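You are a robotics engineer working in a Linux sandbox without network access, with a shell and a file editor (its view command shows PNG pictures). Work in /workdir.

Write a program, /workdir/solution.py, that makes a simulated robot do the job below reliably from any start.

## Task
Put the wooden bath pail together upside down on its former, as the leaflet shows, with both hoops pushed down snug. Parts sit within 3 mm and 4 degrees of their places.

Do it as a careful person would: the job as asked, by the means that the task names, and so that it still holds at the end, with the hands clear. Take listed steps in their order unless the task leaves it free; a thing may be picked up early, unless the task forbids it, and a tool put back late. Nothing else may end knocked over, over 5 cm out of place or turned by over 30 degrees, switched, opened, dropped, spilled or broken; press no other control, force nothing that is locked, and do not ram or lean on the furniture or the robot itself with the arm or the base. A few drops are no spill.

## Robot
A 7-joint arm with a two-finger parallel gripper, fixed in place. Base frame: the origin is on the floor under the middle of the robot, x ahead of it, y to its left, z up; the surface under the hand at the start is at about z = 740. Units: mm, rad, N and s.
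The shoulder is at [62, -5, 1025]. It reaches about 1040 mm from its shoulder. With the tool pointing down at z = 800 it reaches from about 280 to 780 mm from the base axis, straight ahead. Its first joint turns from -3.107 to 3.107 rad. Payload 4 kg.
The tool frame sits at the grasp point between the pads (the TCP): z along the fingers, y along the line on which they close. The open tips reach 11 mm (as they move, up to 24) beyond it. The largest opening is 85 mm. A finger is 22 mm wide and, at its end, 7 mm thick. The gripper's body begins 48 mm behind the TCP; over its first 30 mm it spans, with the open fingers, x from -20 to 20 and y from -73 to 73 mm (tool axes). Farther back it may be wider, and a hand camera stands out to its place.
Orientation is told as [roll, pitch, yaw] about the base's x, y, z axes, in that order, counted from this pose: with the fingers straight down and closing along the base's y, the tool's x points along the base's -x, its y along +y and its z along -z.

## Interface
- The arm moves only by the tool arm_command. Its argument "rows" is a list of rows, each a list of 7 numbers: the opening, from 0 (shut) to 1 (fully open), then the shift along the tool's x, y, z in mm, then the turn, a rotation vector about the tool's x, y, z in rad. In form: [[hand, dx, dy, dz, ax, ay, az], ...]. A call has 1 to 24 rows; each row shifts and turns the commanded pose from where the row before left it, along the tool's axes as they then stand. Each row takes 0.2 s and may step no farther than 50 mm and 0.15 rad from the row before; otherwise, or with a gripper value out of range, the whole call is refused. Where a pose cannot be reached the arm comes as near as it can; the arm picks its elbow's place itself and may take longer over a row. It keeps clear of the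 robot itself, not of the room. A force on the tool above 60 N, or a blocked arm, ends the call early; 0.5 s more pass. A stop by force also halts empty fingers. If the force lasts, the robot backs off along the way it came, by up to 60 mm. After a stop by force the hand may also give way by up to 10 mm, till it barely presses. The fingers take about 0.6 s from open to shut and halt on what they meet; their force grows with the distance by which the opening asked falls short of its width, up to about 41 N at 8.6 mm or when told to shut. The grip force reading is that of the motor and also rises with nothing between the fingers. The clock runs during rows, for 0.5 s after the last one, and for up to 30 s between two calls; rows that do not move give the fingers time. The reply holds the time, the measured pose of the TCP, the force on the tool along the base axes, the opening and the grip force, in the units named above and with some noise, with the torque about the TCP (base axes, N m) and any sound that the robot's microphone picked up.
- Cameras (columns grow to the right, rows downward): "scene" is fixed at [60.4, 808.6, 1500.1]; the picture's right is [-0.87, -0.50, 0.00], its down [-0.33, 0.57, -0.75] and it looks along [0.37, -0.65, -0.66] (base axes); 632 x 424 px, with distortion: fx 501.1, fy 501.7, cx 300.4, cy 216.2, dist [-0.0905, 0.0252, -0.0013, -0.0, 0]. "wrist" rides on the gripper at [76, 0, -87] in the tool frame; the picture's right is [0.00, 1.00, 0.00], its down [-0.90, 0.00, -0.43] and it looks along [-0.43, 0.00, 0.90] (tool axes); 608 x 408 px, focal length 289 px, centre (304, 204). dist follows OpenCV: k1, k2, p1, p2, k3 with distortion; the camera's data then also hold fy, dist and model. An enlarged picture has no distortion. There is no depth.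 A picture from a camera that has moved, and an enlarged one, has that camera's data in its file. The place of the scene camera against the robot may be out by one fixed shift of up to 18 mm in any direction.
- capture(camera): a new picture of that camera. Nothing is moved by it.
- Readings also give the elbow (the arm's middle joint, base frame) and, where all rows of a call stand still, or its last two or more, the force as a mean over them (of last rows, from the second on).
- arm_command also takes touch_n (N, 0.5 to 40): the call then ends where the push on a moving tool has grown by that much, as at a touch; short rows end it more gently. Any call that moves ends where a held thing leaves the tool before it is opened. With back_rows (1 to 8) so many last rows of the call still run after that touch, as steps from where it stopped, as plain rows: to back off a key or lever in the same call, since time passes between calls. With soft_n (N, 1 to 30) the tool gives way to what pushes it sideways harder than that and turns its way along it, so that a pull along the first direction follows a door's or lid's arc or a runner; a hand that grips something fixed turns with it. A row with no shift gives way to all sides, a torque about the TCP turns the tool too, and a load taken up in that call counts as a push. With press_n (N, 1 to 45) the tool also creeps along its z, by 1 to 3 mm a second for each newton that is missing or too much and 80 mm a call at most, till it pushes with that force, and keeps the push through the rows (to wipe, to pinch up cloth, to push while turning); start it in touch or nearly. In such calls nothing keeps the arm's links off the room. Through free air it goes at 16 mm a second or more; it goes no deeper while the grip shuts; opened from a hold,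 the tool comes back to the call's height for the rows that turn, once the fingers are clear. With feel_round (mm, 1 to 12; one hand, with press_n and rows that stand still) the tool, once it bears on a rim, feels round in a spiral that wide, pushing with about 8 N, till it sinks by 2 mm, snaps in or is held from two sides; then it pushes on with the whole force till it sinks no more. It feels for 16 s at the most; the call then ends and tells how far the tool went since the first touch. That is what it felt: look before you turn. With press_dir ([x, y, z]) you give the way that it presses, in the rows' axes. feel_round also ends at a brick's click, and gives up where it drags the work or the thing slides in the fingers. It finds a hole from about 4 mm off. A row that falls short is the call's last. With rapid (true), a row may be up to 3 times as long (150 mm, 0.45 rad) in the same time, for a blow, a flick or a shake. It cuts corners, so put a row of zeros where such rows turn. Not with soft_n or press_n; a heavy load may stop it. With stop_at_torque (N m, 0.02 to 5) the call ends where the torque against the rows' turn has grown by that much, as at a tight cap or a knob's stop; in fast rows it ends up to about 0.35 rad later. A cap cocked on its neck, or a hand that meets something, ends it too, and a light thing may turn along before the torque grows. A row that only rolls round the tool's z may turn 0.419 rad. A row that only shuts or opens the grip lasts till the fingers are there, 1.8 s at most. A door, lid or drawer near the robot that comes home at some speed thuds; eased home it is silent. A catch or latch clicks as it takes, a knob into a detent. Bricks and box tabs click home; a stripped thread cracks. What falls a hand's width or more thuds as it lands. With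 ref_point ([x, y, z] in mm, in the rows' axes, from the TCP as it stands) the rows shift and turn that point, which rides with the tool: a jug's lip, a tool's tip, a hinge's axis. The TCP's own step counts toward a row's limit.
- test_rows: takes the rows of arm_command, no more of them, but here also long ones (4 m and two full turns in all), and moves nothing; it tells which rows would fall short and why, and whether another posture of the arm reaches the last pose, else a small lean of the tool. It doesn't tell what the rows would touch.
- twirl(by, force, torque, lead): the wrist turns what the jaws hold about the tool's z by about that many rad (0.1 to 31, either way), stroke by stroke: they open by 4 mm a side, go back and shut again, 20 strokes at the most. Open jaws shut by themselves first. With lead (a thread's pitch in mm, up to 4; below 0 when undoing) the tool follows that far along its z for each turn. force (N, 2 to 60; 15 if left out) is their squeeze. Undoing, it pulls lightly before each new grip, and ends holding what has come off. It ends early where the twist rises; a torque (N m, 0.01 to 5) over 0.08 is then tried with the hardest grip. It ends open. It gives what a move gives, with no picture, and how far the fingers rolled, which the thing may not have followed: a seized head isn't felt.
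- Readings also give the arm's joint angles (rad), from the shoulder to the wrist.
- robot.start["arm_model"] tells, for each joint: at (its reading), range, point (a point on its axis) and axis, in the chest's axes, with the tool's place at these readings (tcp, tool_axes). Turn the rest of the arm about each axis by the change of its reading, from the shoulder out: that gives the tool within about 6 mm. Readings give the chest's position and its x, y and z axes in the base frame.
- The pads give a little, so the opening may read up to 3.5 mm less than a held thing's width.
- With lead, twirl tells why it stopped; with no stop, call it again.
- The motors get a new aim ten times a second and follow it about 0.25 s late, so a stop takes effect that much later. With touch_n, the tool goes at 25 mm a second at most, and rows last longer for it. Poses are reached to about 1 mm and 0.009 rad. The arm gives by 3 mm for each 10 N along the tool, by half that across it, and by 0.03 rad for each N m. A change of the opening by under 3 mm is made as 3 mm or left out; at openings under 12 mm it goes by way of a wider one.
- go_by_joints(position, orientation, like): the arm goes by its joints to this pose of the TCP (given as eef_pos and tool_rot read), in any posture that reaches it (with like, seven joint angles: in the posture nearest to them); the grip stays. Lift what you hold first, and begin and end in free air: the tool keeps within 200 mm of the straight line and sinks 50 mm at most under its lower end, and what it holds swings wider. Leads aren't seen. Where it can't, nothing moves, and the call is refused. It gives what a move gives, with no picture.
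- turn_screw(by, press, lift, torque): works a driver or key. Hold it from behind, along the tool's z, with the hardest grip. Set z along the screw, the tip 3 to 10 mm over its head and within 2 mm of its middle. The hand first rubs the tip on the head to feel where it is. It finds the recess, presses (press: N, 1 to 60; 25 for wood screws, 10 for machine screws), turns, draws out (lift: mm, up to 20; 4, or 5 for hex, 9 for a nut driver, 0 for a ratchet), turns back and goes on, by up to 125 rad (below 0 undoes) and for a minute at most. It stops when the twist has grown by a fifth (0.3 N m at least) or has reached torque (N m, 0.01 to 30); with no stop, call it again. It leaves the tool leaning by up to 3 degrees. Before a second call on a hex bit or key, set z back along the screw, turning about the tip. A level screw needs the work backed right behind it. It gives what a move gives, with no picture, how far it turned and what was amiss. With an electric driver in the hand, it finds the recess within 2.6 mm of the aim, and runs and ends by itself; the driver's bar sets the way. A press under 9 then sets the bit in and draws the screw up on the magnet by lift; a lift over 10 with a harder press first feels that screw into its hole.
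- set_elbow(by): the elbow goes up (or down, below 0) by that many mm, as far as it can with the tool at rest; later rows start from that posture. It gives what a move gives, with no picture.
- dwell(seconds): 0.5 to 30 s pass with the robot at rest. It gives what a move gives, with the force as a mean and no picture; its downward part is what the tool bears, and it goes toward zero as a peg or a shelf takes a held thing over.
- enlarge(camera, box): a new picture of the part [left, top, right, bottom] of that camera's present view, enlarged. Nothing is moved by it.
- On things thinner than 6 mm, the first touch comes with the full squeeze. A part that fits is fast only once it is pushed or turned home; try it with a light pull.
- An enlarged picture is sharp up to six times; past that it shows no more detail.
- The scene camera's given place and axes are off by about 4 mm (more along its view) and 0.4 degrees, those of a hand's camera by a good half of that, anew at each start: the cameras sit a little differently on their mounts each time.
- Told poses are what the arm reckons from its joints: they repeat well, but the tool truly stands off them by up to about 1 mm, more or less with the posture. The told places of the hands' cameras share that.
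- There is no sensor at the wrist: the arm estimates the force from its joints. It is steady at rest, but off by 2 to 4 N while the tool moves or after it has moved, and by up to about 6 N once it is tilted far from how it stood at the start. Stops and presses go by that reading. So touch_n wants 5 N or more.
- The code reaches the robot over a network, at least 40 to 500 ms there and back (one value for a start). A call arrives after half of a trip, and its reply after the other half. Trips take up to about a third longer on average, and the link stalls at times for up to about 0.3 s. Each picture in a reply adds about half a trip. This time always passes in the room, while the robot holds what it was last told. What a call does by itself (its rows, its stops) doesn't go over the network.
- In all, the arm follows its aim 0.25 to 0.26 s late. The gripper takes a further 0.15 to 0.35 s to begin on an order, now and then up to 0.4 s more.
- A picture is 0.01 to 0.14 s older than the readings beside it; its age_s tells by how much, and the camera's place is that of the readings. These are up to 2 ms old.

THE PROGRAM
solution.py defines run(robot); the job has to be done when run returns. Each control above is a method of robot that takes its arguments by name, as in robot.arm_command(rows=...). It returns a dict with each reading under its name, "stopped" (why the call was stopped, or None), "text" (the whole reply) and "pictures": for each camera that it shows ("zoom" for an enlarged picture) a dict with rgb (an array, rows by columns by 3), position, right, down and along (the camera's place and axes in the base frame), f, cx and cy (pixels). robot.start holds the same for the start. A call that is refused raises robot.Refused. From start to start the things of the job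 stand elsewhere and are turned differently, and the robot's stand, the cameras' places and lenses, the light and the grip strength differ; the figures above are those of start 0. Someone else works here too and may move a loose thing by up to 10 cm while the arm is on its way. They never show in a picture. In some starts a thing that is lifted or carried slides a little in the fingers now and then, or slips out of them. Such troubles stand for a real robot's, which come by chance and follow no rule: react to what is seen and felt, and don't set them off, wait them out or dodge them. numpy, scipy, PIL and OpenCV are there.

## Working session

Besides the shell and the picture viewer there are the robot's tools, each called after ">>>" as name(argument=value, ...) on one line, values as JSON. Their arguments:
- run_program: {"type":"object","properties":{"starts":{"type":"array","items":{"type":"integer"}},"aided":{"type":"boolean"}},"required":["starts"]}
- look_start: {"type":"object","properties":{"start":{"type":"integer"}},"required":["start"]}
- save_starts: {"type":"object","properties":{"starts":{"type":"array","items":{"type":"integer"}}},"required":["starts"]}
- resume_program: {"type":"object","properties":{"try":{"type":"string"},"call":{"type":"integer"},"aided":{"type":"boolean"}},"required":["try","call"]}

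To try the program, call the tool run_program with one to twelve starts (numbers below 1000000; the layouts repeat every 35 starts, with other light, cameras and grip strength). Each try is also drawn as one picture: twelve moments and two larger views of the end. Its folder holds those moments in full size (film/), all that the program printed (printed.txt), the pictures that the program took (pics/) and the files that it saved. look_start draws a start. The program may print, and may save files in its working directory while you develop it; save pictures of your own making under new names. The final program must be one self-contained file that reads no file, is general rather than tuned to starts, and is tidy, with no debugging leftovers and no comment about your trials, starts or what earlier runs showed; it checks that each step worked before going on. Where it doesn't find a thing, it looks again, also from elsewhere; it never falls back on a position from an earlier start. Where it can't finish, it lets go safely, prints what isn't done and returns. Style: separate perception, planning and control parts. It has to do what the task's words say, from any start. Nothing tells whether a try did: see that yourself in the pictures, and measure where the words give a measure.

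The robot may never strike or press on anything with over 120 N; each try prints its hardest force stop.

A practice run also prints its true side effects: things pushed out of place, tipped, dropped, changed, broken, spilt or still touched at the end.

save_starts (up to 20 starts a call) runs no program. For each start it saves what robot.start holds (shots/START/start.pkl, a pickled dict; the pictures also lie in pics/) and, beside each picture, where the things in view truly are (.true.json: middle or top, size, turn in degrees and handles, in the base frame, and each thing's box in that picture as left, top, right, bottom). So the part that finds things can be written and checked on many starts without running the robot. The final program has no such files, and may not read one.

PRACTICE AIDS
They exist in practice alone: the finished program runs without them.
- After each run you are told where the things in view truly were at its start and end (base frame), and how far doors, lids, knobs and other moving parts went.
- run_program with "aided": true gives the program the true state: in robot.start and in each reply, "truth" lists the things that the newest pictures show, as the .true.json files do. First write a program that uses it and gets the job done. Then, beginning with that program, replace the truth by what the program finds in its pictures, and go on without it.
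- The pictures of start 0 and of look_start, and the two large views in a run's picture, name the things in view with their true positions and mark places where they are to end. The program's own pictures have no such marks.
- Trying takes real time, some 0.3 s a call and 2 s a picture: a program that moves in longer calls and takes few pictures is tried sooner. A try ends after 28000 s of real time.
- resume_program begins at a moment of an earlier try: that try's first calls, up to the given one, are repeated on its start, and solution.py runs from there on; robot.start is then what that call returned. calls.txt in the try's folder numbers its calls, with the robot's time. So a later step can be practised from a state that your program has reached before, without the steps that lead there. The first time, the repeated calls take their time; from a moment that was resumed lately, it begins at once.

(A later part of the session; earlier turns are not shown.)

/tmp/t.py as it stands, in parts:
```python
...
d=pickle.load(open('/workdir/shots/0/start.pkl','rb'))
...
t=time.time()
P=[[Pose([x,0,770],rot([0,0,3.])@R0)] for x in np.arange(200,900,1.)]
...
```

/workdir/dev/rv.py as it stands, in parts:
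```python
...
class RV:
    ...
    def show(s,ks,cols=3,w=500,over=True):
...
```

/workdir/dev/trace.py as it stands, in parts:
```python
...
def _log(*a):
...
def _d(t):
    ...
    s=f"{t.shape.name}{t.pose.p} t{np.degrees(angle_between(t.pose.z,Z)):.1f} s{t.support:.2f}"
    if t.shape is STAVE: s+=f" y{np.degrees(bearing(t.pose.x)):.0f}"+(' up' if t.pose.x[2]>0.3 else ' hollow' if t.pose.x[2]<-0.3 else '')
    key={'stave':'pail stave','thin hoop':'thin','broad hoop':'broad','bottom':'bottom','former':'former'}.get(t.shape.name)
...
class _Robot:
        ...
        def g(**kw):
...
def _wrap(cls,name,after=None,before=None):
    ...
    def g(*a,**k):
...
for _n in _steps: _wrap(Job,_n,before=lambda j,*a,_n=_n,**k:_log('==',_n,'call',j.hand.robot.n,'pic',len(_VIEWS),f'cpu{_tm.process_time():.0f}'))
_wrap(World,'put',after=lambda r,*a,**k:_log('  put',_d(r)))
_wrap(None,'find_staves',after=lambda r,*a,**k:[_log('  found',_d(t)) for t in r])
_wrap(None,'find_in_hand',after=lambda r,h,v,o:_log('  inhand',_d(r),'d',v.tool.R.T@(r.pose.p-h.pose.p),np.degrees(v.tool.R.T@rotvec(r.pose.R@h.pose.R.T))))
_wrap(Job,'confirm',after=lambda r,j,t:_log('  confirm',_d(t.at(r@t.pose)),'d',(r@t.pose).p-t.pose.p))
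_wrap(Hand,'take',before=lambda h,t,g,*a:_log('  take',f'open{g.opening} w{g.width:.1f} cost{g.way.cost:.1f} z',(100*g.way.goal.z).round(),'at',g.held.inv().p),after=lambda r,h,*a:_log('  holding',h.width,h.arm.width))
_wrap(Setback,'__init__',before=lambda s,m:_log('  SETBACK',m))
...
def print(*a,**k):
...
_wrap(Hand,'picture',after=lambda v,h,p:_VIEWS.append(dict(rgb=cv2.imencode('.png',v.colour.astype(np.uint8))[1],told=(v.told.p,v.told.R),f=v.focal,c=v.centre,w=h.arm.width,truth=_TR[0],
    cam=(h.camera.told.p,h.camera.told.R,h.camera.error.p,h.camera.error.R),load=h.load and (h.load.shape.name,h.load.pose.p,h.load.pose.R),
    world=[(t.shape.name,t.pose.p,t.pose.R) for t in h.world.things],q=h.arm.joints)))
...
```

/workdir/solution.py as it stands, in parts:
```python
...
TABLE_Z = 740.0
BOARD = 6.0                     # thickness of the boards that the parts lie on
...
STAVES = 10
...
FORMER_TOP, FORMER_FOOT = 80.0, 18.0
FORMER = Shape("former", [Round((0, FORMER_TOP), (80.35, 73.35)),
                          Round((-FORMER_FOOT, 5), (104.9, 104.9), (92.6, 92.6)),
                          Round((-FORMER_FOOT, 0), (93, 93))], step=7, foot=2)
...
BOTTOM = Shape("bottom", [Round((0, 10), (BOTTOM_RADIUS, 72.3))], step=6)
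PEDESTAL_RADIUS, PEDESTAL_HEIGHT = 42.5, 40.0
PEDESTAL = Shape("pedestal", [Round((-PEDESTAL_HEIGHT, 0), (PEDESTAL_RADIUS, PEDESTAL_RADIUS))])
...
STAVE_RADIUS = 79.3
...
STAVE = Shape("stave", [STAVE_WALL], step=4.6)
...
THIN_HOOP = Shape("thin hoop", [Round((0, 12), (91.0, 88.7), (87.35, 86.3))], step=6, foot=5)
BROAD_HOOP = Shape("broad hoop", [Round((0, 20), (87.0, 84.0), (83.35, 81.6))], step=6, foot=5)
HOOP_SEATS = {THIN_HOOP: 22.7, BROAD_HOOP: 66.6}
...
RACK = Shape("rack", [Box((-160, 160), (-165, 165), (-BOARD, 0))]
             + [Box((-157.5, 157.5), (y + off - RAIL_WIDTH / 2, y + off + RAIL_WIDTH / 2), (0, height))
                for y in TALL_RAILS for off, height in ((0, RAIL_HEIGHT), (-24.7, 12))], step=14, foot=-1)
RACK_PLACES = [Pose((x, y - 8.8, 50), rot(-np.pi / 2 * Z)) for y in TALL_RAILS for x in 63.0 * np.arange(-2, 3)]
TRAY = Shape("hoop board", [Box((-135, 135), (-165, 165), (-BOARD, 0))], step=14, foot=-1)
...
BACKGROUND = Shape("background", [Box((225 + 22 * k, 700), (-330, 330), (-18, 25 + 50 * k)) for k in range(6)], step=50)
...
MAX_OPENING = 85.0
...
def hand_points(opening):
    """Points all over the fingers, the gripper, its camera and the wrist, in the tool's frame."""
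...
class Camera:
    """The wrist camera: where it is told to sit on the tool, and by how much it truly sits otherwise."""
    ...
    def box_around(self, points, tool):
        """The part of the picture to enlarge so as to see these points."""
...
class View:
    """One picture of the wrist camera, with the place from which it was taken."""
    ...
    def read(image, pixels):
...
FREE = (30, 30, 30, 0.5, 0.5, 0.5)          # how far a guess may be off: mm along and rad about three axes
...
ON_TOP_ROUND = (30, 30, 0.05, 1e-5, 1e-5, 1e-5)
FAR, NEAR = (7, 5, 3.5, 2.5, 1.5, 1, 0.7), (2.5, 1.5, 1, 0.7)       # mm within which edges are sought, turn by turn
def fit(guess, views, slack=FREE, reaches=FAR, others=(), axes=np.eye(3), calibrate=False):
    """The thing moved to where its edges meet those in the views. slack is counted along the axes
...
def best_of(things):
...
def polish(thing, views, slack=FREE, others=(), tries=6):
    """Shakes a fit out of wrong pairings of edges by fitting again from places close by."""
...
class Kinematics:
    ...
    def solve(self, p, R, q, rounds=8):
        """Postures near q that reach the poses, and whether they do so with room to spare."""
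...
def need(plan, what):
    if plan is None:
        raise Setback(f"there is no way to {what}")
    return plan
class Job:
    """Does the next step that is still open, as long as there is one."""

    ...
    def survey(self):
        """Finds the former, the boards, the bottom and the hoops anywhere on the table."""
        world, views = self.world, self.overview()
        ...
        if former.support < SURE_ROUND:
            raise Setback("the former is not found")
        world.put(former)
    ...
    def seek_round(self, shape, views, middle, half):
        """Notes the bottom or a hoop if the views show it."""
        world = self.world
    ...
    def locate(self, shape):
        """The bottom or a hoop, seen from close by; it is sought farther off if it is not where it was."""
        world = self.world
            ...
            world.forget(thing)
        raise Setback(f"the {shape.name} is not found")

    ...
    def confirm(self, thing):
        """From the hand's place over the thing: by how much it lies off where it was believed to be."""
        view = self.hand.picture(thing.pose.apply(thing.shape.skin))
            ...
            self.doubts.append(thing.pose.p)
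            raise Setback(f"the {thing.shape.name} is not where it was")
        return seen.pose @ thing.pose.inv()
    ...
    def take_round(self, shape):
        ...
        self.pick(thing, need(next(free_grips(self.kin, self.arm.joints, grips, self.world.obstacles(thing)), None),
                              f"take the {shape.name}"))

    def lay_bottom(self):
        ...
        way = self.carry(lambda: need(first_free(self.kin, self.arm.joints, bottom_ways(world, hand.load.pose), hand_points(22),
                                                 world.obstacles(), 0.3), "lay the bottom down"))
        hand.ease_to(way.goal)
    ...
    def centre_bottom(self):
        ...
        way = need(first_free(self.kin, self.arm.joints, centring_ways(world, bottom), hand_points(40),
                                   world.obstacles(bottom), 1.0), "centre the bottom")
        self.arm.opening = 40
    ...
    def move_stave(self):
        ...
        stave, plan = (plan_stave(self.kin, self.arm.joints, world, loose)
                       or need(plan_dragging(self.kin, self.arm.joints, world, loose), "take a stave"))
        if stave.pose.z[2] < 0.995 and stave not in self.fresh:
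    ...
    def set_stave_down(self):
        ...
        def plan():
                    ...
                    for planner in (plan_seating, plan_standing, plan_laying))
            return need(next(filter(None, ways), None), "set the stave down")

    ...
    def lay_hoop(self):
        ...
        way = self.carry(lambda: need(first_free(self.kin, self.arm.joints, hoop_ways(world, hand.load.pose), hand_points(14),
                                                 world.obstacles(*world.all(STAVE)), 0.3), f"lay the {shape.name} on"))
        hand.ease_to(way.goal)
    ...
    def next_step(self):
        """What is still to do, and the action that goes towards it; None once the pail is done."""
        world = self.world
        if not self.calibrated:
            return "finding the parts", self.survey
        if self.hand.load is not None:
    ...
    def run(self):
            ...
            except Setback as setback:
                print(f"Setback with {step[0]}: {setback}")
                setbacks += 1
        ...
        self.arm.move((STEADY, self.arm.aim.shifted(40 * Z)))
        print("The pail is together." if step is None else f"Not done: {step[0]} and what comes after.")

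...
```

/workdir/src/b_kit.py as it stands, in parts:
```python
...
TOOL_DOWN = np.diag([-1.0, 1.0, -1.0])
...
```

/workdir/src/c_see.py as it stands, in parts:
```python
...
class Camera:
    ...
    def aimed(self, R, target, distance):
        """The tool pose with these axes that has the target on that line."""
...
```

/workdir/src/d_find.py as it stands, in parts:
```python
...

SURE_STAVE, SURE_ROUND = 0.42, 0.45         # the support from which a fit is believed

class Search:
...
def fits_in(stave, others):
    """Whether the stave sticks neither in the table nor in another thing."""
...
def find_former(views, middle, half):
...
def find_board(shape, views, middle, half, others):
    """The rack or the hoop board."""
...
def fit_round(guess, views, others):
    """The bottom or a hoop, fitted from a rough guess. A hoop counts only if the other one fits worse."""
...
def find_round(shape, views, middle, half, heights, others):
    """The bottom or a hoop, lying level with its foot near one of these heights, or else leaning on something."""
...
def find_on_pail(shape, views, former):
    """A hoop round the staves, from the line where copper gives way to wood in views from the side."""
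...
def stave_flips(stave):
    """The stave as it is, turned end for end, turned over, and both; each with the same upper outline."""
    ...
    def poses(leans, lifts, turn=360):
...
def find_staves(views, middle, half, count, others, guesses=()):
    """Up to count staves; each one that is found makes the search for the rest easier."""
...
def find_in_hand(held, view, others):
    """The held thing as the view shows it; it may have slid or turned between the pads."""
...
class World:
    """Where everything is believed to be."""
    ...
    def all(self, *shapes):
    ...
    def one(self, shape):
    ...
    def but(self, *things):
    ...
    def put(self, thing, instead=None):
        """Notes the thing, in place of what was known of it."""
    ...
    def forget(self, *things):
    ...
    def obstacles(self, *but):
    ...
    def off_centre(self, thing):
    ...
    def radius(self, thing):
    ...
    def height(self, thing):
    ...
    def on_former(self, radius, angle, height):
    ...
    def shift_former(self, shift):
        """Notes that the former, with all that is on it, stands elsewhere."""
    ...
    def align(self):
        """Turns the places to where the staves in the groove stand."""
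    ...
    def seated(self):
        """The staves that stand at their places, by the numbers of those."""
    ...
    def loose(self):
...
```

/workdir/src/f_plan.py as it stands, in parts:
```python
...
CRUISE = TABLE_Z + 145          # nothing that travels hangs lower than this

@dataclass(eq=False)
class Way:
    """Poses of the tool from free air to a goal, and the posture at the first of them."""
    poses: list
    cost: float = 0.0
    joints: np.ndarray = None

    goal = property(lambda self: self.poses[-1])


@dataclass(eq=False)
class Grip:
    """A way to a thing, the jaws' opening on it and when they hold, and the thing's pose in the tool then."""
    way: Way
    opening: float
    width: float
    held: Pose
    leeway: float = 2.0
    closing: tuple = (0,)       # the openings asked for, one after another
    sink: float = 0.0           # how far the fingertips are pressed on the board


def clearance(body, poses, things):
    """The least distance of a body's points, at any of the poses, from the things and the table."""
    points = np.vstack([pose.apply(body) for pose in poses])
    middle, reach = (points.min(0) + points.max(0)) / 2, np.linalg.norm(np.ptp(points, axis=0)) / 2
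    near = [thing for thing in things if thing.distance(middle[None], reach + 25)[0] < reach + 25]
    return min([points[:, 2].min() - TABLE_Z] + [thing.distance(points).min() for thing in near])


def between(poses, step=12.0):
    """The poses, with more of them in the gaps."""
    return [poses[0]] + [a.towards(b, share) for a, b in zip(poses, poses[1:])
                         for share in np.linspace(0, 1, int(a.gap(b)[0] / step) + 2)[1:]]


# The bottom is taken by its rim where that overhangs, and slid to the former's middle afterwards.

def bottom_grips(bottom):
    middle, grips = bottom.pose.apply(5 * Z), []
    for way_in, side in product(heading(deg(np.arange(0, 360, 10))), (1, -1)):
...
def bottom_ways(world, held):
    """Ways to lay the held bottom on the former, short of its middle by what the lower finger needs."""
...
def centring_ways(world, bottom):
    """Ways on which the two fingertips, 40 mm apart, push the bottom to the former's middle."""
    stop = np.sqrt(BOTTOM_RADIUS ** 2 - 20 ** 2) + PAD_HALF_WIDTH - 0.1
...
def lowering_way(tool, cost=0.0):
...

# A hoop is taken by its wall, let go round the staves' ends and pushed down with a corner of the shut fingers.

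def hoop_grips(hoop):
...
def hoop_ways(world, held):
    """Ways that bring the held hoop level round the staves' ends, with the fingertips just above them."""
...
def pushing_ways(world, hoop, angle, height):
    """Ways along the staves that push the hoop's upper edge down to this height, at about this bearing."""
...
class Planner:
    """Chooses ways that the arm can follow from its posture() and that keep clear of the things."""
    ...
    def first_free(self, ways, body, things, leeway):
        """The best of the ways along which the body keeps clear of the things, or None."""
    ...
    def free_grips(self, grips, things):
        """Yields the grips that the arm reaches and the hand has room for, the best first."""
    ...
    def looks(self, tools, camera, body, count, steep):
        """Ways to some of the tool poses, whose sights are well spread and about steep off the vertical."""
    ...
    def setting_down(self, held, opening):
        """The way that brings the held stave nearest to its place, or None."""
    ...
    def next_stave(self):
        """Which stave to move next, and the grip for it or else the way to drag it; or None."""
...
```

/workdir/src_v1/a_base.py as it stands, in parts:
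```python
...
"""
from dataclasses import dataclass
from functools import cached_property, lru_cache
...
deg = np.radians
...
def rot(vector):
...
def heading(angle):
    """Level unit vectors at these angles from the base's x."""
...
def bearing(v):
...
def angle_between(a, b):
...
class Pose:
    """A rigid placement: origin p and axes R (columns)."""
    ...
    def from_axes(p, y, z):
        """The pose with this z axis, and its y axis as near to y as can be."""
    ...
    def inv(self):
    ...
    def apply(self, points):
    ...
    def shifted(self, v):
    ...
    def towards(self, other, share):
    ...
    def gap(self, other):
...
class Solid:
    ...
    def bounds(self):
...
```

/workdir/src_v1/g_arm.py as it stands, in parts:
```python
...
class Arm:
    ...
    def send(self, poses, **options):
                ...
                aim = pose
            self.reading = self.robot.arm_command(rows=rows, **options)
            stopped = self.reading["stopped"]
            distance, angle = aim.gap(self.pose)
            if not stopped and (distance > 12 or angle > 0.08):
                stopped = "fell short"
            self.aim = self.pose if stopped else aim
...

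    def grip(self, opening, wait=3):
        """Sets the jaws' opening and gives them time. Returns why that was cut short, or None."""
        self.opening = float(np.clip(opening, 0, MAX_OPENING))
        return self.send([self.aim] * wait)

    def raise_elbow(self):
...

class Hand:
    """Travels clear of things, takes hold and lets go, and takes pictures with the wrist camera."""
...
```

```bash
cd /workdir && python3 - <<'EOF'
def sub(path, old, new, count=1):
    s=open(path).read(); assert old in s, (path, old); open(path,'w').write(s.replace(old,new,count))
sub('src/f_plan.py','''# The bottom is taken by its rim''','''def viewpoints(camera, target, distance, leans):
    """Poses of the empty hand from which the camera looks at the target, at these leans off the vertical."""
    eye = Pose.from_axes(0 * Z, camera.told.y, camera.sight).R
    sides = heading(deg(np.arange(0, 360, 30)))
    sights = [np.sin(lean) * side - np.cos(lean) * Z for lean in leans for side in (sides if lean else sides[:1])]
    tools = [camera.aimed(Pose.from_axes(target, down, sight).R @ eye.T, target, distance)
             for sight in sights for down in sides]
    return [tool for tool in tools if tool.z[2] < -0.8 and tool.p[2] > CRUISE]


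# The bottom is taken by its rim''')
sub('src/g_arm.py','''            self.reading = self.robot.arm_command(rows=rows, **options)
''','''            try:
                self.reading = self.robot.arm_command(rows=rows, **options)
            except self.robot.Refused as refusal:
                return f"refused: {refusal}"
''')
sub('src/g_arm.py','''        """Sets the jaws' opening and gives them time. Returns why that was cut short, or None."""
        self.opening = float(np.clip(opening, 0, MAX_OPENING))
        return self.send([self.aim] * wait)
''','''        """Sets the jaws' opening and gives them time."""
        self.opening = float(np.clip(opening, 0, MAX_OPENING))
        if self.send([self.aim] * wait):
            self.send([self.aim] * wait)
''')
sub('src/g_arm.py','def grip(self, opening, wait=3):','def grip(self, opening, wait=4):')
s=open('src/g_arm.py').read()
s=s[:s.index('class Hand:')]+'''@dataclass
class Load:
    """A held thing: its pose in the tool's frame, the grip that took it and from where, and what the jaws read."""
    thing: Thing
    grip: Grip
    origin: Pose
    width: float
    setbacks: int = 0


class Hand:
    """Travels clear of things, takes hold and lets go, and takes pictures with the wrist camera."""

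    def __init__(self, robot, world):
        self.robot, self.world, self.arm = robot, world, Arm(robot)
        self.planner = Planner(self.arm.kin, world, lambda: self.arm.joints)
        self.camera = Camera(robot.start["pictures"]["wrist"], self.arm.pose)
        self.load = None
        self.goal = self.arm.pose       # of the way that was last taken

    @property
    def body(self):
        """Points all over the hand and its load, in the tool's frame."""
        if self.load is None:
            return hand_points(round(self.arm.opening))
        thing = self.load.thing
        return np.vstack([hand_points(round(self.load.width)), thing.pose.apply(thing.shape.skin)])

    @property
    def held(self):
        """The load where it is now."""
        return self.load.thing.at(self.arm.pose @ self.load.thing.pose)

    def raised(self, tool):
        return self.arm.kin.raised(tool, self.body, CRUISE)

    def check(self, stopped):
        """Raises a setback if the load is gone or the motion stopped early."""
        load = self.load
        if load and (self.arm.width < max(load.width - 2.5, 0.4 * load.width) or "left the tool" in (stopped or "")):
            self.load = None
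            raise Setback(f"the {load.thing.shape.name} slipped out of the fingers")
        if stopped:
            raise Setback(stopped)

    def move(self, *legs, **options):
        self.check(self.arm.move(*legs, **options))

    def ease_to(self, goal, touch=13):
        """Goes slowly to the goal and says whether it got there untouched. The force reading can jump
        as the arm sets off, so only a second stop counts."""
        for _ in range(2):
            stopped = self.arm.move((SLOW, goal), (SLOW, goal), touch_n=touch)
            self.check(stopped if stopped and "force" not in stopped else None)
            if not stopped or self.arm.pose.gap(goal)[0] < 1:
                return True
        return False

    def travel(self, way):
        """Goes up, over and down to the way's first pose, and comes to rest there."""
        arm, body, first = self.arm, self.body, way.poses[0]
        self.goal = way.goal
        if arm.aim.apply(body)[:, 2].min() > CRUISE - 10:
            arm.raise_elbow()
        up, over = self.raised(arm.aim), self.raised(first)
        ends, _ = arm.kin.solve(np.array([up.p, over.p]), np.array([up.R, over.R]), np.array([arm.joints, way.joints]))
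        background = [Thing(BACKGROUND, former.pose) for former in self.world.all(FORMER)]
        for floor in CRUISE + np.array([0, 60, 130]):
            swing = arm.kin.swing(up, over, *ends, body[::6], floor)
            if clearance(body[::6], swing[2:-2:2], background) > 0:
                break
        speed = CARRY if self.load else FAST
        stopped = arm.move((speed, up), (speed, *swing[1:]), (speed, over), (speed, first), (speed, first))
        if stopped == "fell short" and arm.pose.apply(body)[:, 2].min() > CRUISE - 10:
            stopped = (arm.move((speed, arm.aim.shifted(60 * Z))) or arm.go_by_joints(over.shifted(60 * Z), ends[1])
                       or arm.move((speed, first), (speed, first)))
        self.check(stopped)

    def descend(self, way):
        """Goes on from the way's first pose to its goal, feeling its way after the second."""
        self.move((STEADY, way.poses[1]), (STEADY, way.poses[1]))
        for pose in way.poses[2:]:
            if not self.ease_to(pose) and self.arm.pose.gap(pose)[0] > 2:
                raise Setback("something is in the way")

    def picture(self, points):
        """A view from where the hand is, enlarged to the points."""
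        box = self.camera.box_around(points, self.arm.pose)
        if box[2] - box[0] < 0.9 * self.camera.size[0]:
            picture = self.robot.enlarge(camera="wrist", box=box)["pictures"]["zoom"]
        else:
            picture = self.robot.capture(camera="wrist")["pictures"]["wrist"]
        return View(picture, self.camera, self.arm.width)

    def look(self, target, radius, distance, count, steep=deg(28), leans=(0, 0.5, 1, 1.45)):
        """Views of the surroundings of the target from several sides. A load is not tilted for them."""
        target, views = np.array(target, float), []
        ring = np.vstack([target + radius * heading(deg(np.arange(0, 360, 30))) + up * Z for up in (-35, 35)])
        if not self.load:
            self.arm.opening = MAX_OPENING
        for away in distance + np.array([0, 45, 90, 180]):
            if self.load:
                tools = [self.raised(self.camera.aimed(rot(Z * yaw) @ self.arm.aim.R, target, away))
                         for yaw in deg(np.arange(0, 360, 20))]
            else:
                tools = viewpoints(self.camera, target, away, steep * np.array(leans))
            for way in self.planner.looks(tools, self.camera, self.body, count - len(views), steep):
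                self.travel(way)
                views.append(self.picture(ring))
                views[-1].load = [self.held] if self.load else []
            if len(views) == count:
                break
        if not views:
            raise Setback("there is no place to look from")
        return views

    def take(self, thing, grip, shift):
        """Goes in from the way's first pose, corrected by shift, and grips and lifts the thing."""
        first, before, goal = [shift @ pose for pose in grip.way.poses]
        self.descend(Way([first, before, goal.shifted(-grip.sink * Z)]))
        for opening in grip.closing:
            self.arm.grip(opening)
        if not max(grip.width - 3.5, 1.2) < self.arm.width < grip.width + 2.5:
            self.release(grip.opening, before)
            raise Setback(f"the jaws missed the {thing.shape.name}")
        self.world.forget(thing)
        self.load = Load(thing.at(grip.held), grip, shift @ thing.pose, self.arm.width)
        self.move((SLOW, goal.shifted(14 * Z)), (STEADY, self.raised(goal)))

    def release(self, opening, *back):
        """Opens the jaws, backs off through the poses and rises."""
        self.load = None
        self.arm.grip(opening)
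        self.move((2 * SLOW, *back), (STEADY, self.raised(back[-1])))

    def put_back(self):
        """Lowers the load to where it was taken, as far as it goes, and lets go of it."""
        load = self.load
        goal = load.origin.shifted(Z) @ load.thing.pose.inv()
        way = lowering_way(goal)
        way.joints = load.grip.way.joints
        self.travel(way)
        self.ease_to(goal)
        self.world.put(self.held)
        first, before = [self.arm.aim @ load.grip.way.goal.inv() @ pose for pose in load.grip.way.poses[:2]]
        self.release(load.grip.opening, before, first)
'''
open('src/g_arm.py','w').write(s)
EOF
cat > src/h_job.py <<'EOF'


# =============================================================================================
# The job: keeping track of the things
# =============================================================================================

TABLE_MIDDLE, TABLE_HALF = np.array([580.0, 80.0]), np.array([280.0, 560.0])    # where things are sought


class Watch:
    """Takes pictures, and keeps the world up to date with what they show."""

    def __init__(self, hand, world):
        self.hand, self.world = hand, world
        self.overviews = 0
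        self.searches = 0       # for staves, since one was last moved
        self.fresh = []         # the staves that have just been seen from close by

    @property
    def missing(self):
        """How many staves are neither in the hand nor at a known place."""
        load = self.hand.load
        return STAVES - len(self.world.all(STAVE)) - bool(load and load.thing.shape is STAVE)

    def overview(self):
        """Views of the whole table, from other places each time."""
        aside = 70 * heading(2.4 * self.overviews) * (self.overviews > 0)
        self.overviews += 1
        spots = sorted([(560, 320, 750), (560, -170, 750)], key=lambda spot: abs(spot[1] - self.hand.arm.pose.p[1]))
        return [view for spot in spots for view in self.hand.look(spot + aside, 330, 480, 2, deg(16))]

    def survey(self):
        """Finds the former, the boards, the bottom and the hoops anywhere on the table."""
        world, views = self.world, self.overview()
        former = find_former(views, TABLE_MIDDLE, TABLE_HALF)
        if former.support > 0.2:
            close = self.hand.look(former.pose.apply(60 * Z), 112, 290, 4)
            former = fit(former, close, ON_TOP_ROUND, (9, *FAR, 0.7), calibrate=True)
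        found = [former]
        for shape in (RACK, TRAY):
            found.append(find_board(shape, views, TABLE_MIDDLE, TABLE_HALF, found))
        for thing, sure in zip(found, (SURE_ROUND, SURE_BOARD, SURE_BOARD)):
            if thing.support < sure:
                self.hand.camera.error = Pose()
                raise Setback(f"the {thing.shape.name} is not found")
        world.things = found
        for shape in (BOTTOM, THIN_HOOP, BROAD_HOOP):
            self.seek_round(shape, views, TABLE_MIDDLE, TABLE_HALF)

    def check_former(self, views):
        """Notes where the former stands, and seeks it if the views do not show it where it was."""
        world, former = self.world, self.world.one(FORMER)
        seen = fit(former, views, (1.5, 1.5, *ON_TOP_ROUND[2:]), FAR[2:], world.but(former))
        if seen.support < SURE_ROUND or seen.pose.gap(former.pose)[0] > 2.5:
            views = self.hand.look(former.pose.apply(40 * Z), 210, 380, 3)
            seen = best_of([fit(former, views, ON_TOP_ROUND, FAR, world.but(former)),
                            find_former(views, former.pose.p[:2], 130)])
            if seen.support < 0.7 * SURE_ROUND:
                raise Setback("the former is not found")
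        shift = world.off_centre(seen)
        world.shift_former(shift)
        if np.linalg.norm(shift) > 2.5 and any(world.radius(stave) < 90 for stave in world.all(STAVE)):
            self.review(former.pose.p, 100)

    def seek_round(self, shape, views, middle, half):
        """Notes the bottom or a hoop if the views show it."""
        world = self.world
        world.forget(world.one(shape))
        floor, former = TABLE_Z + BOARD, world.one(FORMER).pose.p[2]
        heights = [floor + PEDESTAL_HEIGHT, former + FORMER_TOP] if shape is BOTTOM else [former + HOOP_SEATS[shape], former + 100]
        thing = find_round(shape, views, middle, half, [floor - BOARD / 2, *heights], world.things)
        return world.put(thing) if thing.support > 0.3 else None

    def locate(self, shape):
        """The bottom or a hoop, seen from close by; it is sought farther off if it is not where it was."""
        world = self.world
        for _ in range(2):
            thing = world.one(shape) or self.seek_round(shape, self.overview(), TABLE_MIDDLE, TABLE_HALF)
            if thing is None:
                break
            views = self.hand.look(thing.pose.p + 10 * Z, 115, 290, 3)
            seen = fit_round(thing, views, world.but(thing))
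            if seen.support > SURE_ROUND:
                return world.put(seen)
            self.seek_round(shape, views, thing.pose.p[:2], 110)
        raise Setback(f"the {shape.name} is not found")

    def gauge(self, *shapes):
        """Measures from the side how these hoops sit on the pail."""
        world = self.world
        views = self.hand.look(world.on_former(0, 0, 50).p, 100, 270, 3, deg(50), (0.85, 1))
        self.check_former(views)
        for shape in shapes:
            hoop = find_on_pail(shape, views, world.one(FORMER))
            if hoop.support < SURE_ROUND:
                self.locate(shape)
                raise Setback(f"the {shape.name} is not round the staves")
            world.put(hoop)
        return views

    def review(self, middle, radius, count=3, guesses=()):
        """Checks the staves about a place against new views, and looks for those that are missing."""
        world = self.world
        views = self.hand.look((*middle[:2], 775), radius + 50, 230 + radius, count, deg(24))

        def near(thing, more=0):
            return np.linalg.norm((thing.pose.p - middle)[:2]) < radius + more

        for stave in filter(near, world.all(STAVE)):
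            others = world.but(stave)
            seen = polish(fit(stave, views, FREE, FAR[2:], others), views, FREE, others, 2)
            if stave.pose.z[2] < 0.9:
                seen = best_of([seen] + [fit(flip, views, FREE, FAR[1:], others) for flip in stave_flips(seen)])
            world.forget(stave)
            if seen.support > SURE_STAVE and fits_in(seen, others):
                world.put(seen)
        if near(world.one(FORMER), STAVE_RADIUS):
            groove = [Thing(STAVE, world.on_former(STAVE_RADIUS, angle, 50)) for angle in deg(np.arange(0, 360, 6))]
            guesses = [*guesses, *(guess for guess in groove if near(guess) and fits_in(guess, world.all(STAVE)))]
        if self.missing:
            world.things += find_staves(views, middle[:2], radius, self.missing, world.things, guesses)
        world.align()
        self.fresh = list(filter(near, world.all(STAVE))) if radius < 100 else []

    def search_staves(self):
        """Looks for missing staves: on the rack, then all over the table, then at its parts from closer by."""
        world, rack = self.world, self.world.one(RACK)
        self.searches += 1
        if not world.all(STAVE) or self.searches > 1:
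            self.review(rack.pose.apply((-20, -50, 0)), 200, 4, [Thing(STAVE, rack.pose @ place) for place in RACK_PLACES])
        if self.missing:
            world.things += find_staves(self.overview(), TABLE_MIDDLE, TABLE_HALF, self.missing, world.things)
        if self.searches > 1:
            spots = [TABLE_MIDDLE + TABLE_HALF * [x, y] for x in (-0.5, 0.3) for y in (-0.4, 0, 0.4, 0.8)]
            for spot in sorted(spots, key=lambda spot: np.linalg.norm(spot - rack.pose.p[:2])):
                if self.missing:
                    self.review(np.r_[spot, TABLE_Z], 150)

    def confirm(self, thing):
        """From the hand's place over the thing: by how much it lies off where it was believed to be."""
        view = self.hand.picture(thing.pose.apply(thing.shape.skin))
        slack = (2, 2, 0.3, 0.02, 0.02, 0.04) if thing.shape is STAVE else (1, 1, 0.2, 0.003, 0.003, 1e-5)
        seen = fit(thing, [view], slack, FAR[2:], self.world.but(thing))
        distance, turn = seen.pose.gap(thing.pose)
        if seen.support < 0.35 or distance > 3.5 or turn > deg(5):
            raise Setback(f"the {thing.shape.name} is not where it was")
        return seen.pose @ thing.pose.inv()

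    def check_load(self, over_former):
        """Sees how the held thing sits in the fingers, and where the former is if the hand is over that."""
        hand, held = self.hand, self.hand.held
        view = hand.picture(held.pose.apply(held.shape.skin))
        seen = find_in_hand(held, view, self.world.things)
        if seen.support < SURE_HELD:
            raise Setback(f"the {held.shape.name} is not seen in the fingers")
        hand.load.thing = seen.at(view.tool.inv() @ seen.pose)
        if over_former:
            view = hand.picture(self.world.one(FORMER).pose.apply(FORMER.skin))
            view.load = [seen]
            self.check_former([view])

    def check_seat(self, stave):
        """From the hand's place over a stave that was just put in the groove: whether it stands at its place."""
        world = self.world
        view = self.hand.picture(stave.pose.apply(STAVE.skin))
        stave = world.put(fit(stave, [view], (1.5, 1.5, 0.3, 0.015, 0.015, 0.03), NEAR, world.but(stave)), stave)
        return stave.support > 0.55 and stave in world.seated().values()


# =============================================================================================
# The job: its steps and their order
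# =============================================================================================

MOST_STEPS, MOST_SETBACKS = 160, 30


def need(plan, what):
    if plan is None:
        raise Setback(f"there is no way to {what}")
    return plan


class Job:
    """Does the next step that is still open, as long as there is one."""

    def __init__(self, robot):
        self.world = World()
        self.hand = Hand(robot, self.world)
        self.arm, self.planner, self.watch = self.hand.arm, self.hand.planner, Watch(self.hand, self.world)
        self.doubts = []            # places where things may no longer be as believed
        self.ring_seen = False      # whether all the staves have been looked over on the former
        self.pushes = dict.fromkeys(HOOP_SEATS, 0)

    def pick(self, thing, grip):
        self.arm.opening = grip.opening
        self.hand.travel(grip.way)
        self.hand.take(thing, grip, self.watch.confirm(thing))

    def carry(self, plan):
        """Brings the load along the way that plan() gives, after a look at it from the way's first pose."""
        hand = self.hand
        for _ in range(3):
            way = plan()
            hand.travel(way)
            self.watch.check_load(self.world.radius(hand.held) < 100)
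            way = plan()
            if way.poses[0].gap(self.arm.aim)[0] < 25:
                break
        hand.travel(way)
        hand.descend(way)
        return way

    def take_round(self, shape):
        thing = self.watch.locate(shape)
        if self.world.radius(thing) < 8 and shape in HOOP_SEATS and self.world.height(thing) < 90:
            return
        if shape is BOTTOM:
            if self.on_top(thing):
                return
            self.world.put(Thing(PEDESTAL, Pose(thing.pose.p)))
        grips = self.planner.free_grips((bottom_grips if shape is BOTTOM else hoop_grips)(thing), self.world.obstacles(thing))
        self.pick(thing, need(next(grips, None), f"take the {shape.name}"))

    # The bottom

    def on_top(self, bottom):
        return abs(self.world.height(bottom) - FORMER_TOP) < 4 and self.world.radius(bottom) < 70

    def lay_bottom(self):
        world, hand = self.world, self.hand
        way = self.carry(lambda: need(self.planner.first_free(bottom_ways(world, hand.load.thing.pose), hand_points(22),
                                                              world.obstacles(), 0.3), "lay the bottom down"))
        world.put(hand.held)
        hand.release(22, self.arm.aim.shifted(-35 * way.goal.z))
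        self.watch.locate(BOTTOM)

    def centre_bottom(self):
        world, hand = self.world, self.hand
        bottom = world.one(BOTTOM)
        way = need(self.planner.first_free(centring_ways(world, bottom), hand_points(40), world.obstacles(bottom), 1.0),
                   "centre the bottom")
        self.arm.opening = 40
        hand.travel(way)
        self.watch.confirm(bottom)
        hand.descend(way)
        back = way.goal.towards(way.poses[1], 0.6)
        hand.move((SLOW, back), (STEADY, hand.raised(back)))
        world.put(bottom.at(bottom.pose.shifted(-world.off_centre(bottom))))
        self.watch.locate(BOTTOM)

    # The staves

    def move_stave(self):
        """Picks up the handiest stave, or drags one that cannot be gripped where it lies."""
        stave, plan = need(self.planner.next_stave(), "take a stave")
        if stave.pose.z[2] < 0.995 and stave not in self.watch.fresh:
            self.watch.review(stave.pose.p, 65)
            return
        self.watch.fresh, self.watch.searches, self.ring_seen = [], 0, False
        if isinstance(plan, Grip):
            self.pick(stave, plan)
        else:
            self.drag(stave, plan)

    def drag(self, stave, way):
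        arm, hand = self.arm, self.hand
        _, near, touch, end = way.poses
        arm.opening = 12
        hand.travel(way)
        self.watch.confirm(stave)
        hand.move((STEADY, near))
        hand.ease_to(touch.shifted(-1.5 * Z))
        arm.move((SLOW, arm.aim.shifted(end.p - touch.p)), press_n=8, press_dir=(-Z @ touch.R).tolist())
        arm.aim = arm.pose
        hand.move((STEADY, hand.raised(arm.aim)))
        self.world.put(stave.at(stave.pose.shifted(end.p - touch.p)), stave)
        self.watch.review(end.p, 85)

    def set_stave_down(self):
        world, hand, load = self.world, self.hand, self.hand.load
        way = self.carry(lambda: need(self.planner.setting_down(load.thing.pose, load.grip.opening), "set the stave down"))
        placed = hand.held
        if world.radius(placed) > 90:
            world.put(placed)
            hand.release(load.grip.opening, way.goal.shifted(-45 * way.goal.z))
            self.watch.review(placed.pose.p, 50)
            return
        if self.arm.pose.p[2] > way.goal.p[2] + 2.2:
            raise Setback("the stave has not gone down into the groove")
        placed = world.put(placed.at(placed.pose.shifted(Z * (50 - world.height(placed)))))
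        hand.release(15, way.goal.shifted(-20 * way.goal.z))
        self.arm.opening = 45
        hand.move((STEADY, way.goal.shifted(75 * Z)), (STEADY, way.goal.shifted(75 * Z)))
        if not self.watch.check_seat(placed):
            self.planner.mishaps.append(way.goal)
            self.watch.review(placed.pose.p, 65)

    def search_staves(self):
        self.watch.search_staves()
        if self.watch.missing and not self.world.loose():
            raise Setback("a stave is not found")

    def look_ring_over(self):
        self.watch.review(self.world.one(FORMER).pose.p, 100, 4)
        self.ring_seen = True

    # The hoops

    def lay_hoop(self):
        world, hand, load = self.world, self.hand, self.hand.load
        shape = load.thing.shape
        self.carry(lambda: need(self.planner.first_free(hoop_ways(world, load.thing.pose), hand_points(14),
                                                        world.obstacles(*world.all(STAVE)), 0.3), f"lay the {shape.name} on"))
        world.put(Thing(shape, world.on_former(0, 0, HOOP_SEATS[shape])))
        hand.release(14, self.arm.aim.shifted(20 * Z))
        self.pushes[shape] = 0

    def push_hoop(self, shape):
        """Pushes the hoop down at three places, the highest first; harder each time that it is needed."""
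        world, hand = self.world, self.hand
        if not self.pushes[shape]:
            self.watch.gauge(shape)
        hoop = world.one(shape)
        self.pushes[shape] += 1
        top = min(world.height(hoop), HOOP_SEATS[shape]) + shape.bounds[1][2] - self.pushes[shape]
        others = world.obstacles(hoop, *world.all(STAVE))
        self.arm.opening = 0
        for angle in bearing(hoop.pose.z) + deg([180, 60, 300]):
            way = need(self.planner.first_free(pushing_ways(world, hoop, angle, top), hand_points(0), others, 0.3),
                       f"push the {shape.name} down")
            hand.travel(way)
            hand.descend(Way(way.poses[:-1]))
            hand.ease_to(way.goal, min(8 + 6 * self.pushes[shape], 30))
            hand.move((2 * SLOW, way.poses[1]), (STEADY, way.poses[0]))
        self.watch.gauge(*(shape for shape, pushes in self.pushes.items() if pushes))
        if not self.snug(shape):
            raise Setback(f"the {shape.name} is not down yet")

    def snug(self, shape):
        hoop = self.world.one(shape)
        return (self.pushes[shape] and self.world.height(hoop) < HOOP_SEATS[shape] + 1.5
                and angle_between(hoop.pose.z, Z) < deg(2))

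    # Deciding

    def next_step(self):
        """What is still to do, and the action that goes towards it; None once the pail is done."""
        world, watch, load = self.world, self.watch, self.hand.load
        if not world.things:
            return "finding the parts", watch.survey
        if load and load.setbacks > 2:
            return f"the {load.thing.shape.name}", self.put_back
        if self.doubts:
            return "finding the parts", lambda: watch.review(self.doubts.pop(), 130)
        if load:
            shape = load.thing.shape
            return f"the {shape.name}", {BOTTOM: self.lay_bottom, STAVE: self.set_stave_down}.get(shape, self.lay_hoop)
        if watch.missing and (not watch.searches or not world.loose()):
            return "finding the staves", self.search_staves
        bottom = world.one(BOTTOM)
        if bottom is None or not self.on_top(bottom):
            return "the bottom", lambda: self.take_round(BOTTOM)
        if world.radius(bottom) > 1.2 and not world.seated():
            return "the bottom", self.centre_bottom
        if world.loose():
            return "the staves", self.move_stave
        if not self.ring_seen:
            return "the staves", self.look_ring_over
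        for shape in HOOP_SEATS:
            hoop = world.one(shape)
            if hoop is None or world.radius(hoop) > 8 or world.height(hoop) > 90:
                return f"the {shape.name}", lambda: self.take_round(shape)
            if not self.snug(shape):
                return f"the {shape.name}", lambda: self.push_hoop(shape)
        return None

    def put_back(self):
        self.doubts.append(self.hand.load.origin.p)
        self.hand.put_back()

    def recover(self):
        """Backs off to free air after a setback, and notes that things may have moved about there."""
        arm, hand = self.arm, self.hand
        self.planner.mishaps.append(hand.goal)
        if hand.load:
            hand.load.setbacks += 1
        if self.world.things and not self.ring_seen and (not hand.load or hand.load.thing.shape is STAVE):
            self.doubts = [arm.aim.p]
        back = arm.aim if hand.load else arm.aim.shifted(-20 * arm.aim.z)
        arm.move((2 * SLOW, back), (STEADY, hand.raised(back)))

    def run(self):
        setbacks = 0
        for _ in range(MOST_STEPS):
            step = self.next_step()
            if step is None or setbacks == MOST_SETBACKS:
                break
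            try:
                step[1]()
            except Setback as setback:
                print(f"Setback with {step[0]}: {setback}")
                setbacks += 1
                self.recover()
        if self.hand.load:
            with suppress(Setback):
                self.hand.put_back()
        self.arm.move((STEADY, self.hand.raised(self.arm.aim).shifted(40 * Z)))
        print("The pail is together." if step is None else f"Not done: {step[0]} and what comes after.")


def run(robot):
    Job(robot).run()
EOF
python3 - <<'EOF'
def sub(path, old, new, count=1):
    s=open(path).read(); assert old in s, (path, old); open(path,'w').write(s.replace(old,new,count))
sub('/workdir/src/a_base.py','from dataclasses import','from contextlib import suppress\nfrom dataclasses import')
sub('/workdir/src/d_find.py','SURE_STAVE, SURE_ROUND = 0.42, 0.45         # the support from which a fit is believed','SURE_STAVE, SURE_ROUND, SURE_BOARD, SURE_HELD = 0.42, 0.45, 0.2, 0.3    # the support from which a fit is believed')
s=open('/workdir/dev/trace.py').read()
a=s.index('_steps='); b=s.index("_wrap(World,'put'")
s=s[:a]+'''for _c,_ns in ((Job,'lay_bottom take_round set_stave_down drag centre_bottom move_stave search_staves lay_hoop push_hoop recover look_ring_over put_back'),(Watch,'survey review locate gauge overview')):
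    for _n in _ns.split(): _wrap(_c,_n,before=lambda j,*a,_n=_n,**k:_log('==',_n,'call',j.hand.robot.n,'pic',len(_VIEWS),f'cpu{_tm.process_time():.0f}'))
_wrap(Watch,'survey',after=lambda r,j:[_log('  board',_d(t)) for t in j.world.things[:3]])
_wrap(Watch,'check_former',before=lambda j,v:_log('  former',(lambda f,s:f'd{(s.pose.p-f.pose.p)[:2]} s{s.support:.2f}')(j.world.one(FORMER),fit(j.world.one(FORMER),v,(1.5,1.5,*ON_TOP_ROUND[2:]),FAR[2:],j.world.but(j.world.one(FORMER))))))
_wrap(Hand,'ease_to',after=lambda r,h,g,*a:_log('  ease',r,h.arm.pose.p-g.p,'F',h.arm.force))
'''+s[b:]
s=s.replace("_wrap(Job,'confirm'","_wrap(Watch,'confirm'").replace("h.width,h.arm.width","h.load.width,h.arm.width")
s=s.replace("load=h.load and (h.load.shape.name,h.load.pose.p,h.load.pose.R)","load=h.load and (h.load.thing.shape.name,h.load.thing.pose.p,h.load.thing.pose.R)")
s=s.replace("    if t.shape is STAVE: s+=","    if t.shape is STAVE and _J[0].world.one(FORMER) and _J[0].world.radius(t)<95: s+=f' r{_J[0].world.radius(t):.1f}'\n    if t.shape is STAVE: s+=")
open('/workdir/dev/trace.py','w').write(s)
EOF
./build.sh dev/trace.py; python3 -m pyflakes solution.py 2>/dev/null | head; python3 -c "
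import ast;ast.parse(open('/workdir/solution.py').read())"; cat dev/t8.py; cat dev/sm.py
```

```text
exec(open('/workdir/dev/ds.py').read())
st=pickle.load(open('/workdir/shots/0/start.pkl','rb')); kin=Kinematics(st); q=np.array(st['joint angles'])
import os
for s in eval(sys.argv[1]):
    fn=f'/workdir/dev/w{s}.pkl'
    if not os.path.exists(fn):
        d=setup(s); tr=find_board(TRAY,d.V('over'),(580,80),(280,560),[d.f,d.r])
        S=find_staves(d.V('rack','over'),d.r.pose.p[:2]-[40,0],(200,270),10,[d.f,d.r,d.h],[Thing(STAVE,d.r.pose@p) for p in RACK_PLACES])
        b=find_round(BOTTOM,d.V('disc'),d.C('bottom')[:2],30,[786]); h=find_round(BROAD_HOOP,d.V('broad'),d.C('broad')[:2],30,[746])
        print('tray',(tr.pose.p-d.C('hoop board'))[:2])
        pickle.dump([(t.shape.name,t.pose.p,t.pose.R) for t in [d.f,d.r,d.h,tr,b,h]+S],open(fn,'wb'))
    SH={x.name:x for x in (FORMER,RACK,TRAY,THIN_HOOP,BROAD_HOOP,BOTTOM,STAVE)}
    w=World(); w.things=[Thing(SH[n],Pose(p,R)) for n,p,R in pickle.load(open(fn,'rb'))]
    t=time.time(); b=w.one(BOTTOM); w.put(Thing(PEDESTAL,Pose(b.pose.p)))
    g=next(free_grips(kin,q,bottom_grips(b),w.obstacles(b)),None); w.forget(b)
    o=[s,'B',g and round(g.way.cost,1),g and bool(first_free(kin,q,bottom_ways(w,g.held),hand_points(22),w.obstacles(),0.3))]
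    w.put(Thing(BOTTOM,w.on_former(0,0,80)))
    for k in range(24):
        L=[x for x in w.all(STAVE) if x not in w.seated().values()]
        if not L: break
        r=plan_stave(kin,q,w,L)
        if not r and (r:=plan_dragging(kin,q,w,L)):
            x,way=r; d=way.goal.p-way.poses[2].p; w.put(x.at(x.pose.shifted(d)),x); o.append(f'drag{d[:2].round()}'); continue
        if not r: o.append(f'STUCK{len(L)}'); break
        x,g=r; w.forget(x); A=(kin,q,w,g.held,g.opening,w.obstacles()); a=plan_seating(*A); b=a or plan_standing(*A); way=b or plan_laying(*A)
        y=w.put(Thing(STAVE,(way.goal@g.held).shifted(-Z*(3 if a else 0.8))))
        o.append(('s' if a else f'[{"E" if g.width>30 else "F"}{"" if b else "lay"}{np.degrees(angle_between(x.pose.z,Z)):.0f} c{g.way.cost:.1f} {w.one(RACK).pose.local(y.pose.p)[:2].round()}]')+(f'{np.degrees(angle_between(x.pose.z,Z)):.0f}' if a and x.pose.z[2]<0.99 else ''))
    for sh in HOOP_SEATS:
        h=w.one(sh); g=next(free_grips(kin,q,hoop_grips(h),w.obstacles(h)),None); w.forget(h)
        o+=['H',g and round(g.way.cost,1),g and bool(first_free(kin,q,hoop_ways(w,g.held),hand_points(14),w.obstacles(*w.all(STAVE)),0.3))]
    print(*o,f'{time.time()-t:.0f}s',flush=True)
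import sys,glob,re
for d in sorted(glob.glob(f'/workdir/runs/{sys.argv[1]}_*'),key=lambda d:int(d.split('start')[1])):
    try: L=open(d+'/trace.txt').read().splitlines()
    except Exception: print(d,'no trace'); continue
    c=lambda k:sum(k in l for l in L)
    print('##',d.split('/')[-1],'t',L[-1].split()[0],'takes',c('  take '),'edge',sum('  take ' in l and float(re.search(r' w([\d.]+)',l)[1])>30 for l in L),'drag',c('== drag'),'reviews',c('== review'),'centre',c('== centre'),'joints',c('go_by'))
    prev=''; last=''
    for l in L:
        if '  take ' in l: last=re.search(r' w([\d.]+)',l)[1]
        if l.split()[1:2]==['==']: call=re.search(r'call \d+ pic \d+',l)[0]; step=l.split()[2]
        if 'SETBACK' in l and l.split('SETBACK')[1]!=prev: prev=l.split('SETBACK')[1]; print('  ',l.split()[0],step,call,'w'+last,prev[:70])
        if 'Error' in l: print('  ',l[:150])
```

```bash
cd /workdir && cat > dev/t8.py <<'EOF'
exec(open('/workdir/dev/ds.py').read())
st=pickle.load(open('/workdir/shots/0/start.pkl','rb')); kin=Kinematics(st); q=np.array(st['joint angles'])
SH={x.name:x for x in (FORMER,RACK,TRAY,THIN_HOOP,BROAD_HOOP,BOTTOM,STAVE)}
for s in eval(sys.argv[1]):
    w=World(); w.things=[Thing(SH[n],Pose(p,R)) for n,p,R in pickle.load(open(f'/workdir/dev/w{s}.pkl','rb'))]; P=Planner(kin,w,lambda:q)
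    t=time.time(); b=w.one(BOTTOM); w.put(Thing(PEDESTAL,Pose(b.pose.p)))
    g=next(P.free_grips(bottom_grips(b),w.obstacles(b)),None); w.forget(b)
    o=[s,'B',g and round(g.way.cost,1),g and bool(P.first_free(bottom_ways(w,g.held),hand_points(22),w.obstacles(),0.3))]
    w.put(Thing(BOTTOM,w.on_former(0,0,80)))
    for k in range(24):
        if not w.loose(): break
        r=P.next_stave()
        if not r: o.append(f'STUCK{len(w.loose())}'); break
        x,g=r
        if isinstance(g,Way): d=g.goal.p-g.poses[2].p; w.put(x.at(x.pose.shifted(d)),x); o.append(f'drag{d[:2].round()}'); continue
        w.forget(x); way=P.setting_down(g.held,g.opening); y=Thing(STAVE,way.goal@g.held); a=w.radius(y)<90
        y=w.put(y.at(y.pose.shifted(-Z*(w.height(y)-50 if a else 0.8))))
        o.append(('s' if a else f'[{"E" if g.width>30 else "F"}{"" if y.pose.z[2]>.9 else "lay"}{np.degrees(angle_between(x.pose.z,Z)):.0f} c{g.way.cost:.1f}]')+(f'{np.degrees(angle_between(x.pose.z,Z)):.0f}' if a and x.pose.z[2]<0.99 else ''))
    for sh in HOOP_SEATS:
        h=w.one(sh); g=next(P.free_grips(hoop_grips(h),w.obstacles(h)),None); w.forget(h)
        o+=['H',g and round(g.way.cost,1),g and bool(P.first_free(hoop_ways(w,g.held),hand_points(14),w.obstacles(*w.all(STAVE)),0.3))]
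        w.put(Thing(sh,w.on_former(0,0,HOOP_SEATS[sh])))
    for sh in HOOP_SEATS:
        h=w.one(sh); o.append(''.join('p' if P.first_free(pushing_ways(w,h,a,HOOP_SEATS[sh]+sh.bounds[1][2]-3),hand_points(0),w.obstacles(h,*w.all(STAVE)),0.3) else '-' for a in deg([0,90,180,270])))
    cam=Camera(st['pictures']['wrist'],Pose(st['eef_pos'],TOOL_DOWN)); c=w.on_former(0,0,50).p
    L=P.looks(viewpoints(cam,c,270,deg(50)*np.array([.85,1])),cam,hand_points(85),3,deg(50))
    o.append([round(np.degrees(bearing((l.goal@cam.told).p-c))) for l in L])
    print(*o,f'{time.time()-t:.0f}s',flush=True)
EOF
ls dev/w*.pkl | tr '\n' ' '; (python3 dev/t8.py "[3,5,9,25,10,18,20]" > /tmp/a.txt 2>&1 &  python3 dev/t8.py "[21,26,27,29,33,15,19]" > /tmp/b.txt 2>&1; wait); cat /tmp/a.txt /tmp/b.txt
```

```text
dev/w10.pkl dev/w15.pkl dev/w18.pkl dev/w19.pkl dev/w20.pkl dev/w21.pkl dev/w25.pkl dev/w26.pkl dev/w27.pkl dev/w29.pkl dev/w3.pkl dev/w33.pkl dev/w5.pkl dev/w9.pkl 3 B 0.2 True s s s s s s s s [E88 c1.9] s drag[  0. -60.] [E95 c3.9] s H 0.1 True H 0.2 True pppp pppp [120, -30, -120] 3s
5 B 0.4 True s s s s s s s [E73 c0.5] s [E84 c3.2] s [Elay94 c1.2] [E95 c2.6] s H 0.1 True H 0.2 True pppp pppp [120, -30, -120] 6s
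9 B 0.5 True s s s s s s s [E95 c4.2] s [E80 c1.2] s [E95 c3.4] s H 0.1 True H 0.2 True pppp pppp [90, -60, -150] 3s
25 B 0.3 True s s s s s s s s s28 [Elay95 c2.6] [E95 c2.6] s H 0.3 True H 0.2 True pppp pppp [120, -30, -120] 5s
10 B 0.4 True s s s s s s s s [Elay86 c4.2] [E85 c0.3] s [Elay95 c4.8] [E95 c1.6] s H 0.1 True H 0.9 True pppp pppp [120, -60, -150] 6s
18 B 0.4 True s s s s s s s s s [Elay101 c2.8] [E95 c1.0] s H 0.1 True H 0.2 True pppp pppp [120, -30, -120] 3s
20 B 0.4 True s s s s s s s [E94 c2.7] s [E62 c1.2] s [E96 c3.9] s H 1.4 True H 0.2 True pppp pppp [150, -60, 60] 3s
21 B 0.4 True s s s s s s s s [E96 c3.0] s [Elay86 c2.0] [E85 c0.6] s H 0.1 True H 0.2 True pppp pppp [120, -60, -150] 5s
26 B 0.2 True s s s s [E16 c0.4] s s s [Elay94 c6.0] [E95 c3.0] s [Elay95 c5.7] [E95 c3.0] s s H 0.2 True H 0.1 True pppp pppp [150, -60, 60] 5s
27 B 0.4 True s s s s s s s s s [Elay74 c0.3] [E85 c0.3] s H 1.7 True H 2.1 True -ppp -ppp [120, -60, -150] 5s
29 B 0.2 True s s s s s s [Elay96 c1.8] [E85 c0.4] s [Elay88 c0.4] [E95 c0.7] s [Elay95 c4.1] [E95 c2.8] s STUCK1 H 0.8 True H 0.1 True pppp pppp [150, -30, -120] 11s
33 B 0.5 True s s s s s s s [Elay77 c0.3] [E79 c0.3] s [E85 c0.3] s [E95 c5.4] s H 0.1 True H 0.2 True pppp pppp [120, -30, -120] 7s
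15 B 0.3 True s s s s s s s s [Elay94 c3.4] [E95 c1.6] s s H 0.8 True H 2.7 True -ppp -ppp [150, -60, -120] 3s
19 B 0.4 True s s s s s s s s s drag[  0. -60.] [E95 c3.6] s H 2.7 True H 0.2 True -ppp -ppp [150, -60, -120] 3s
```

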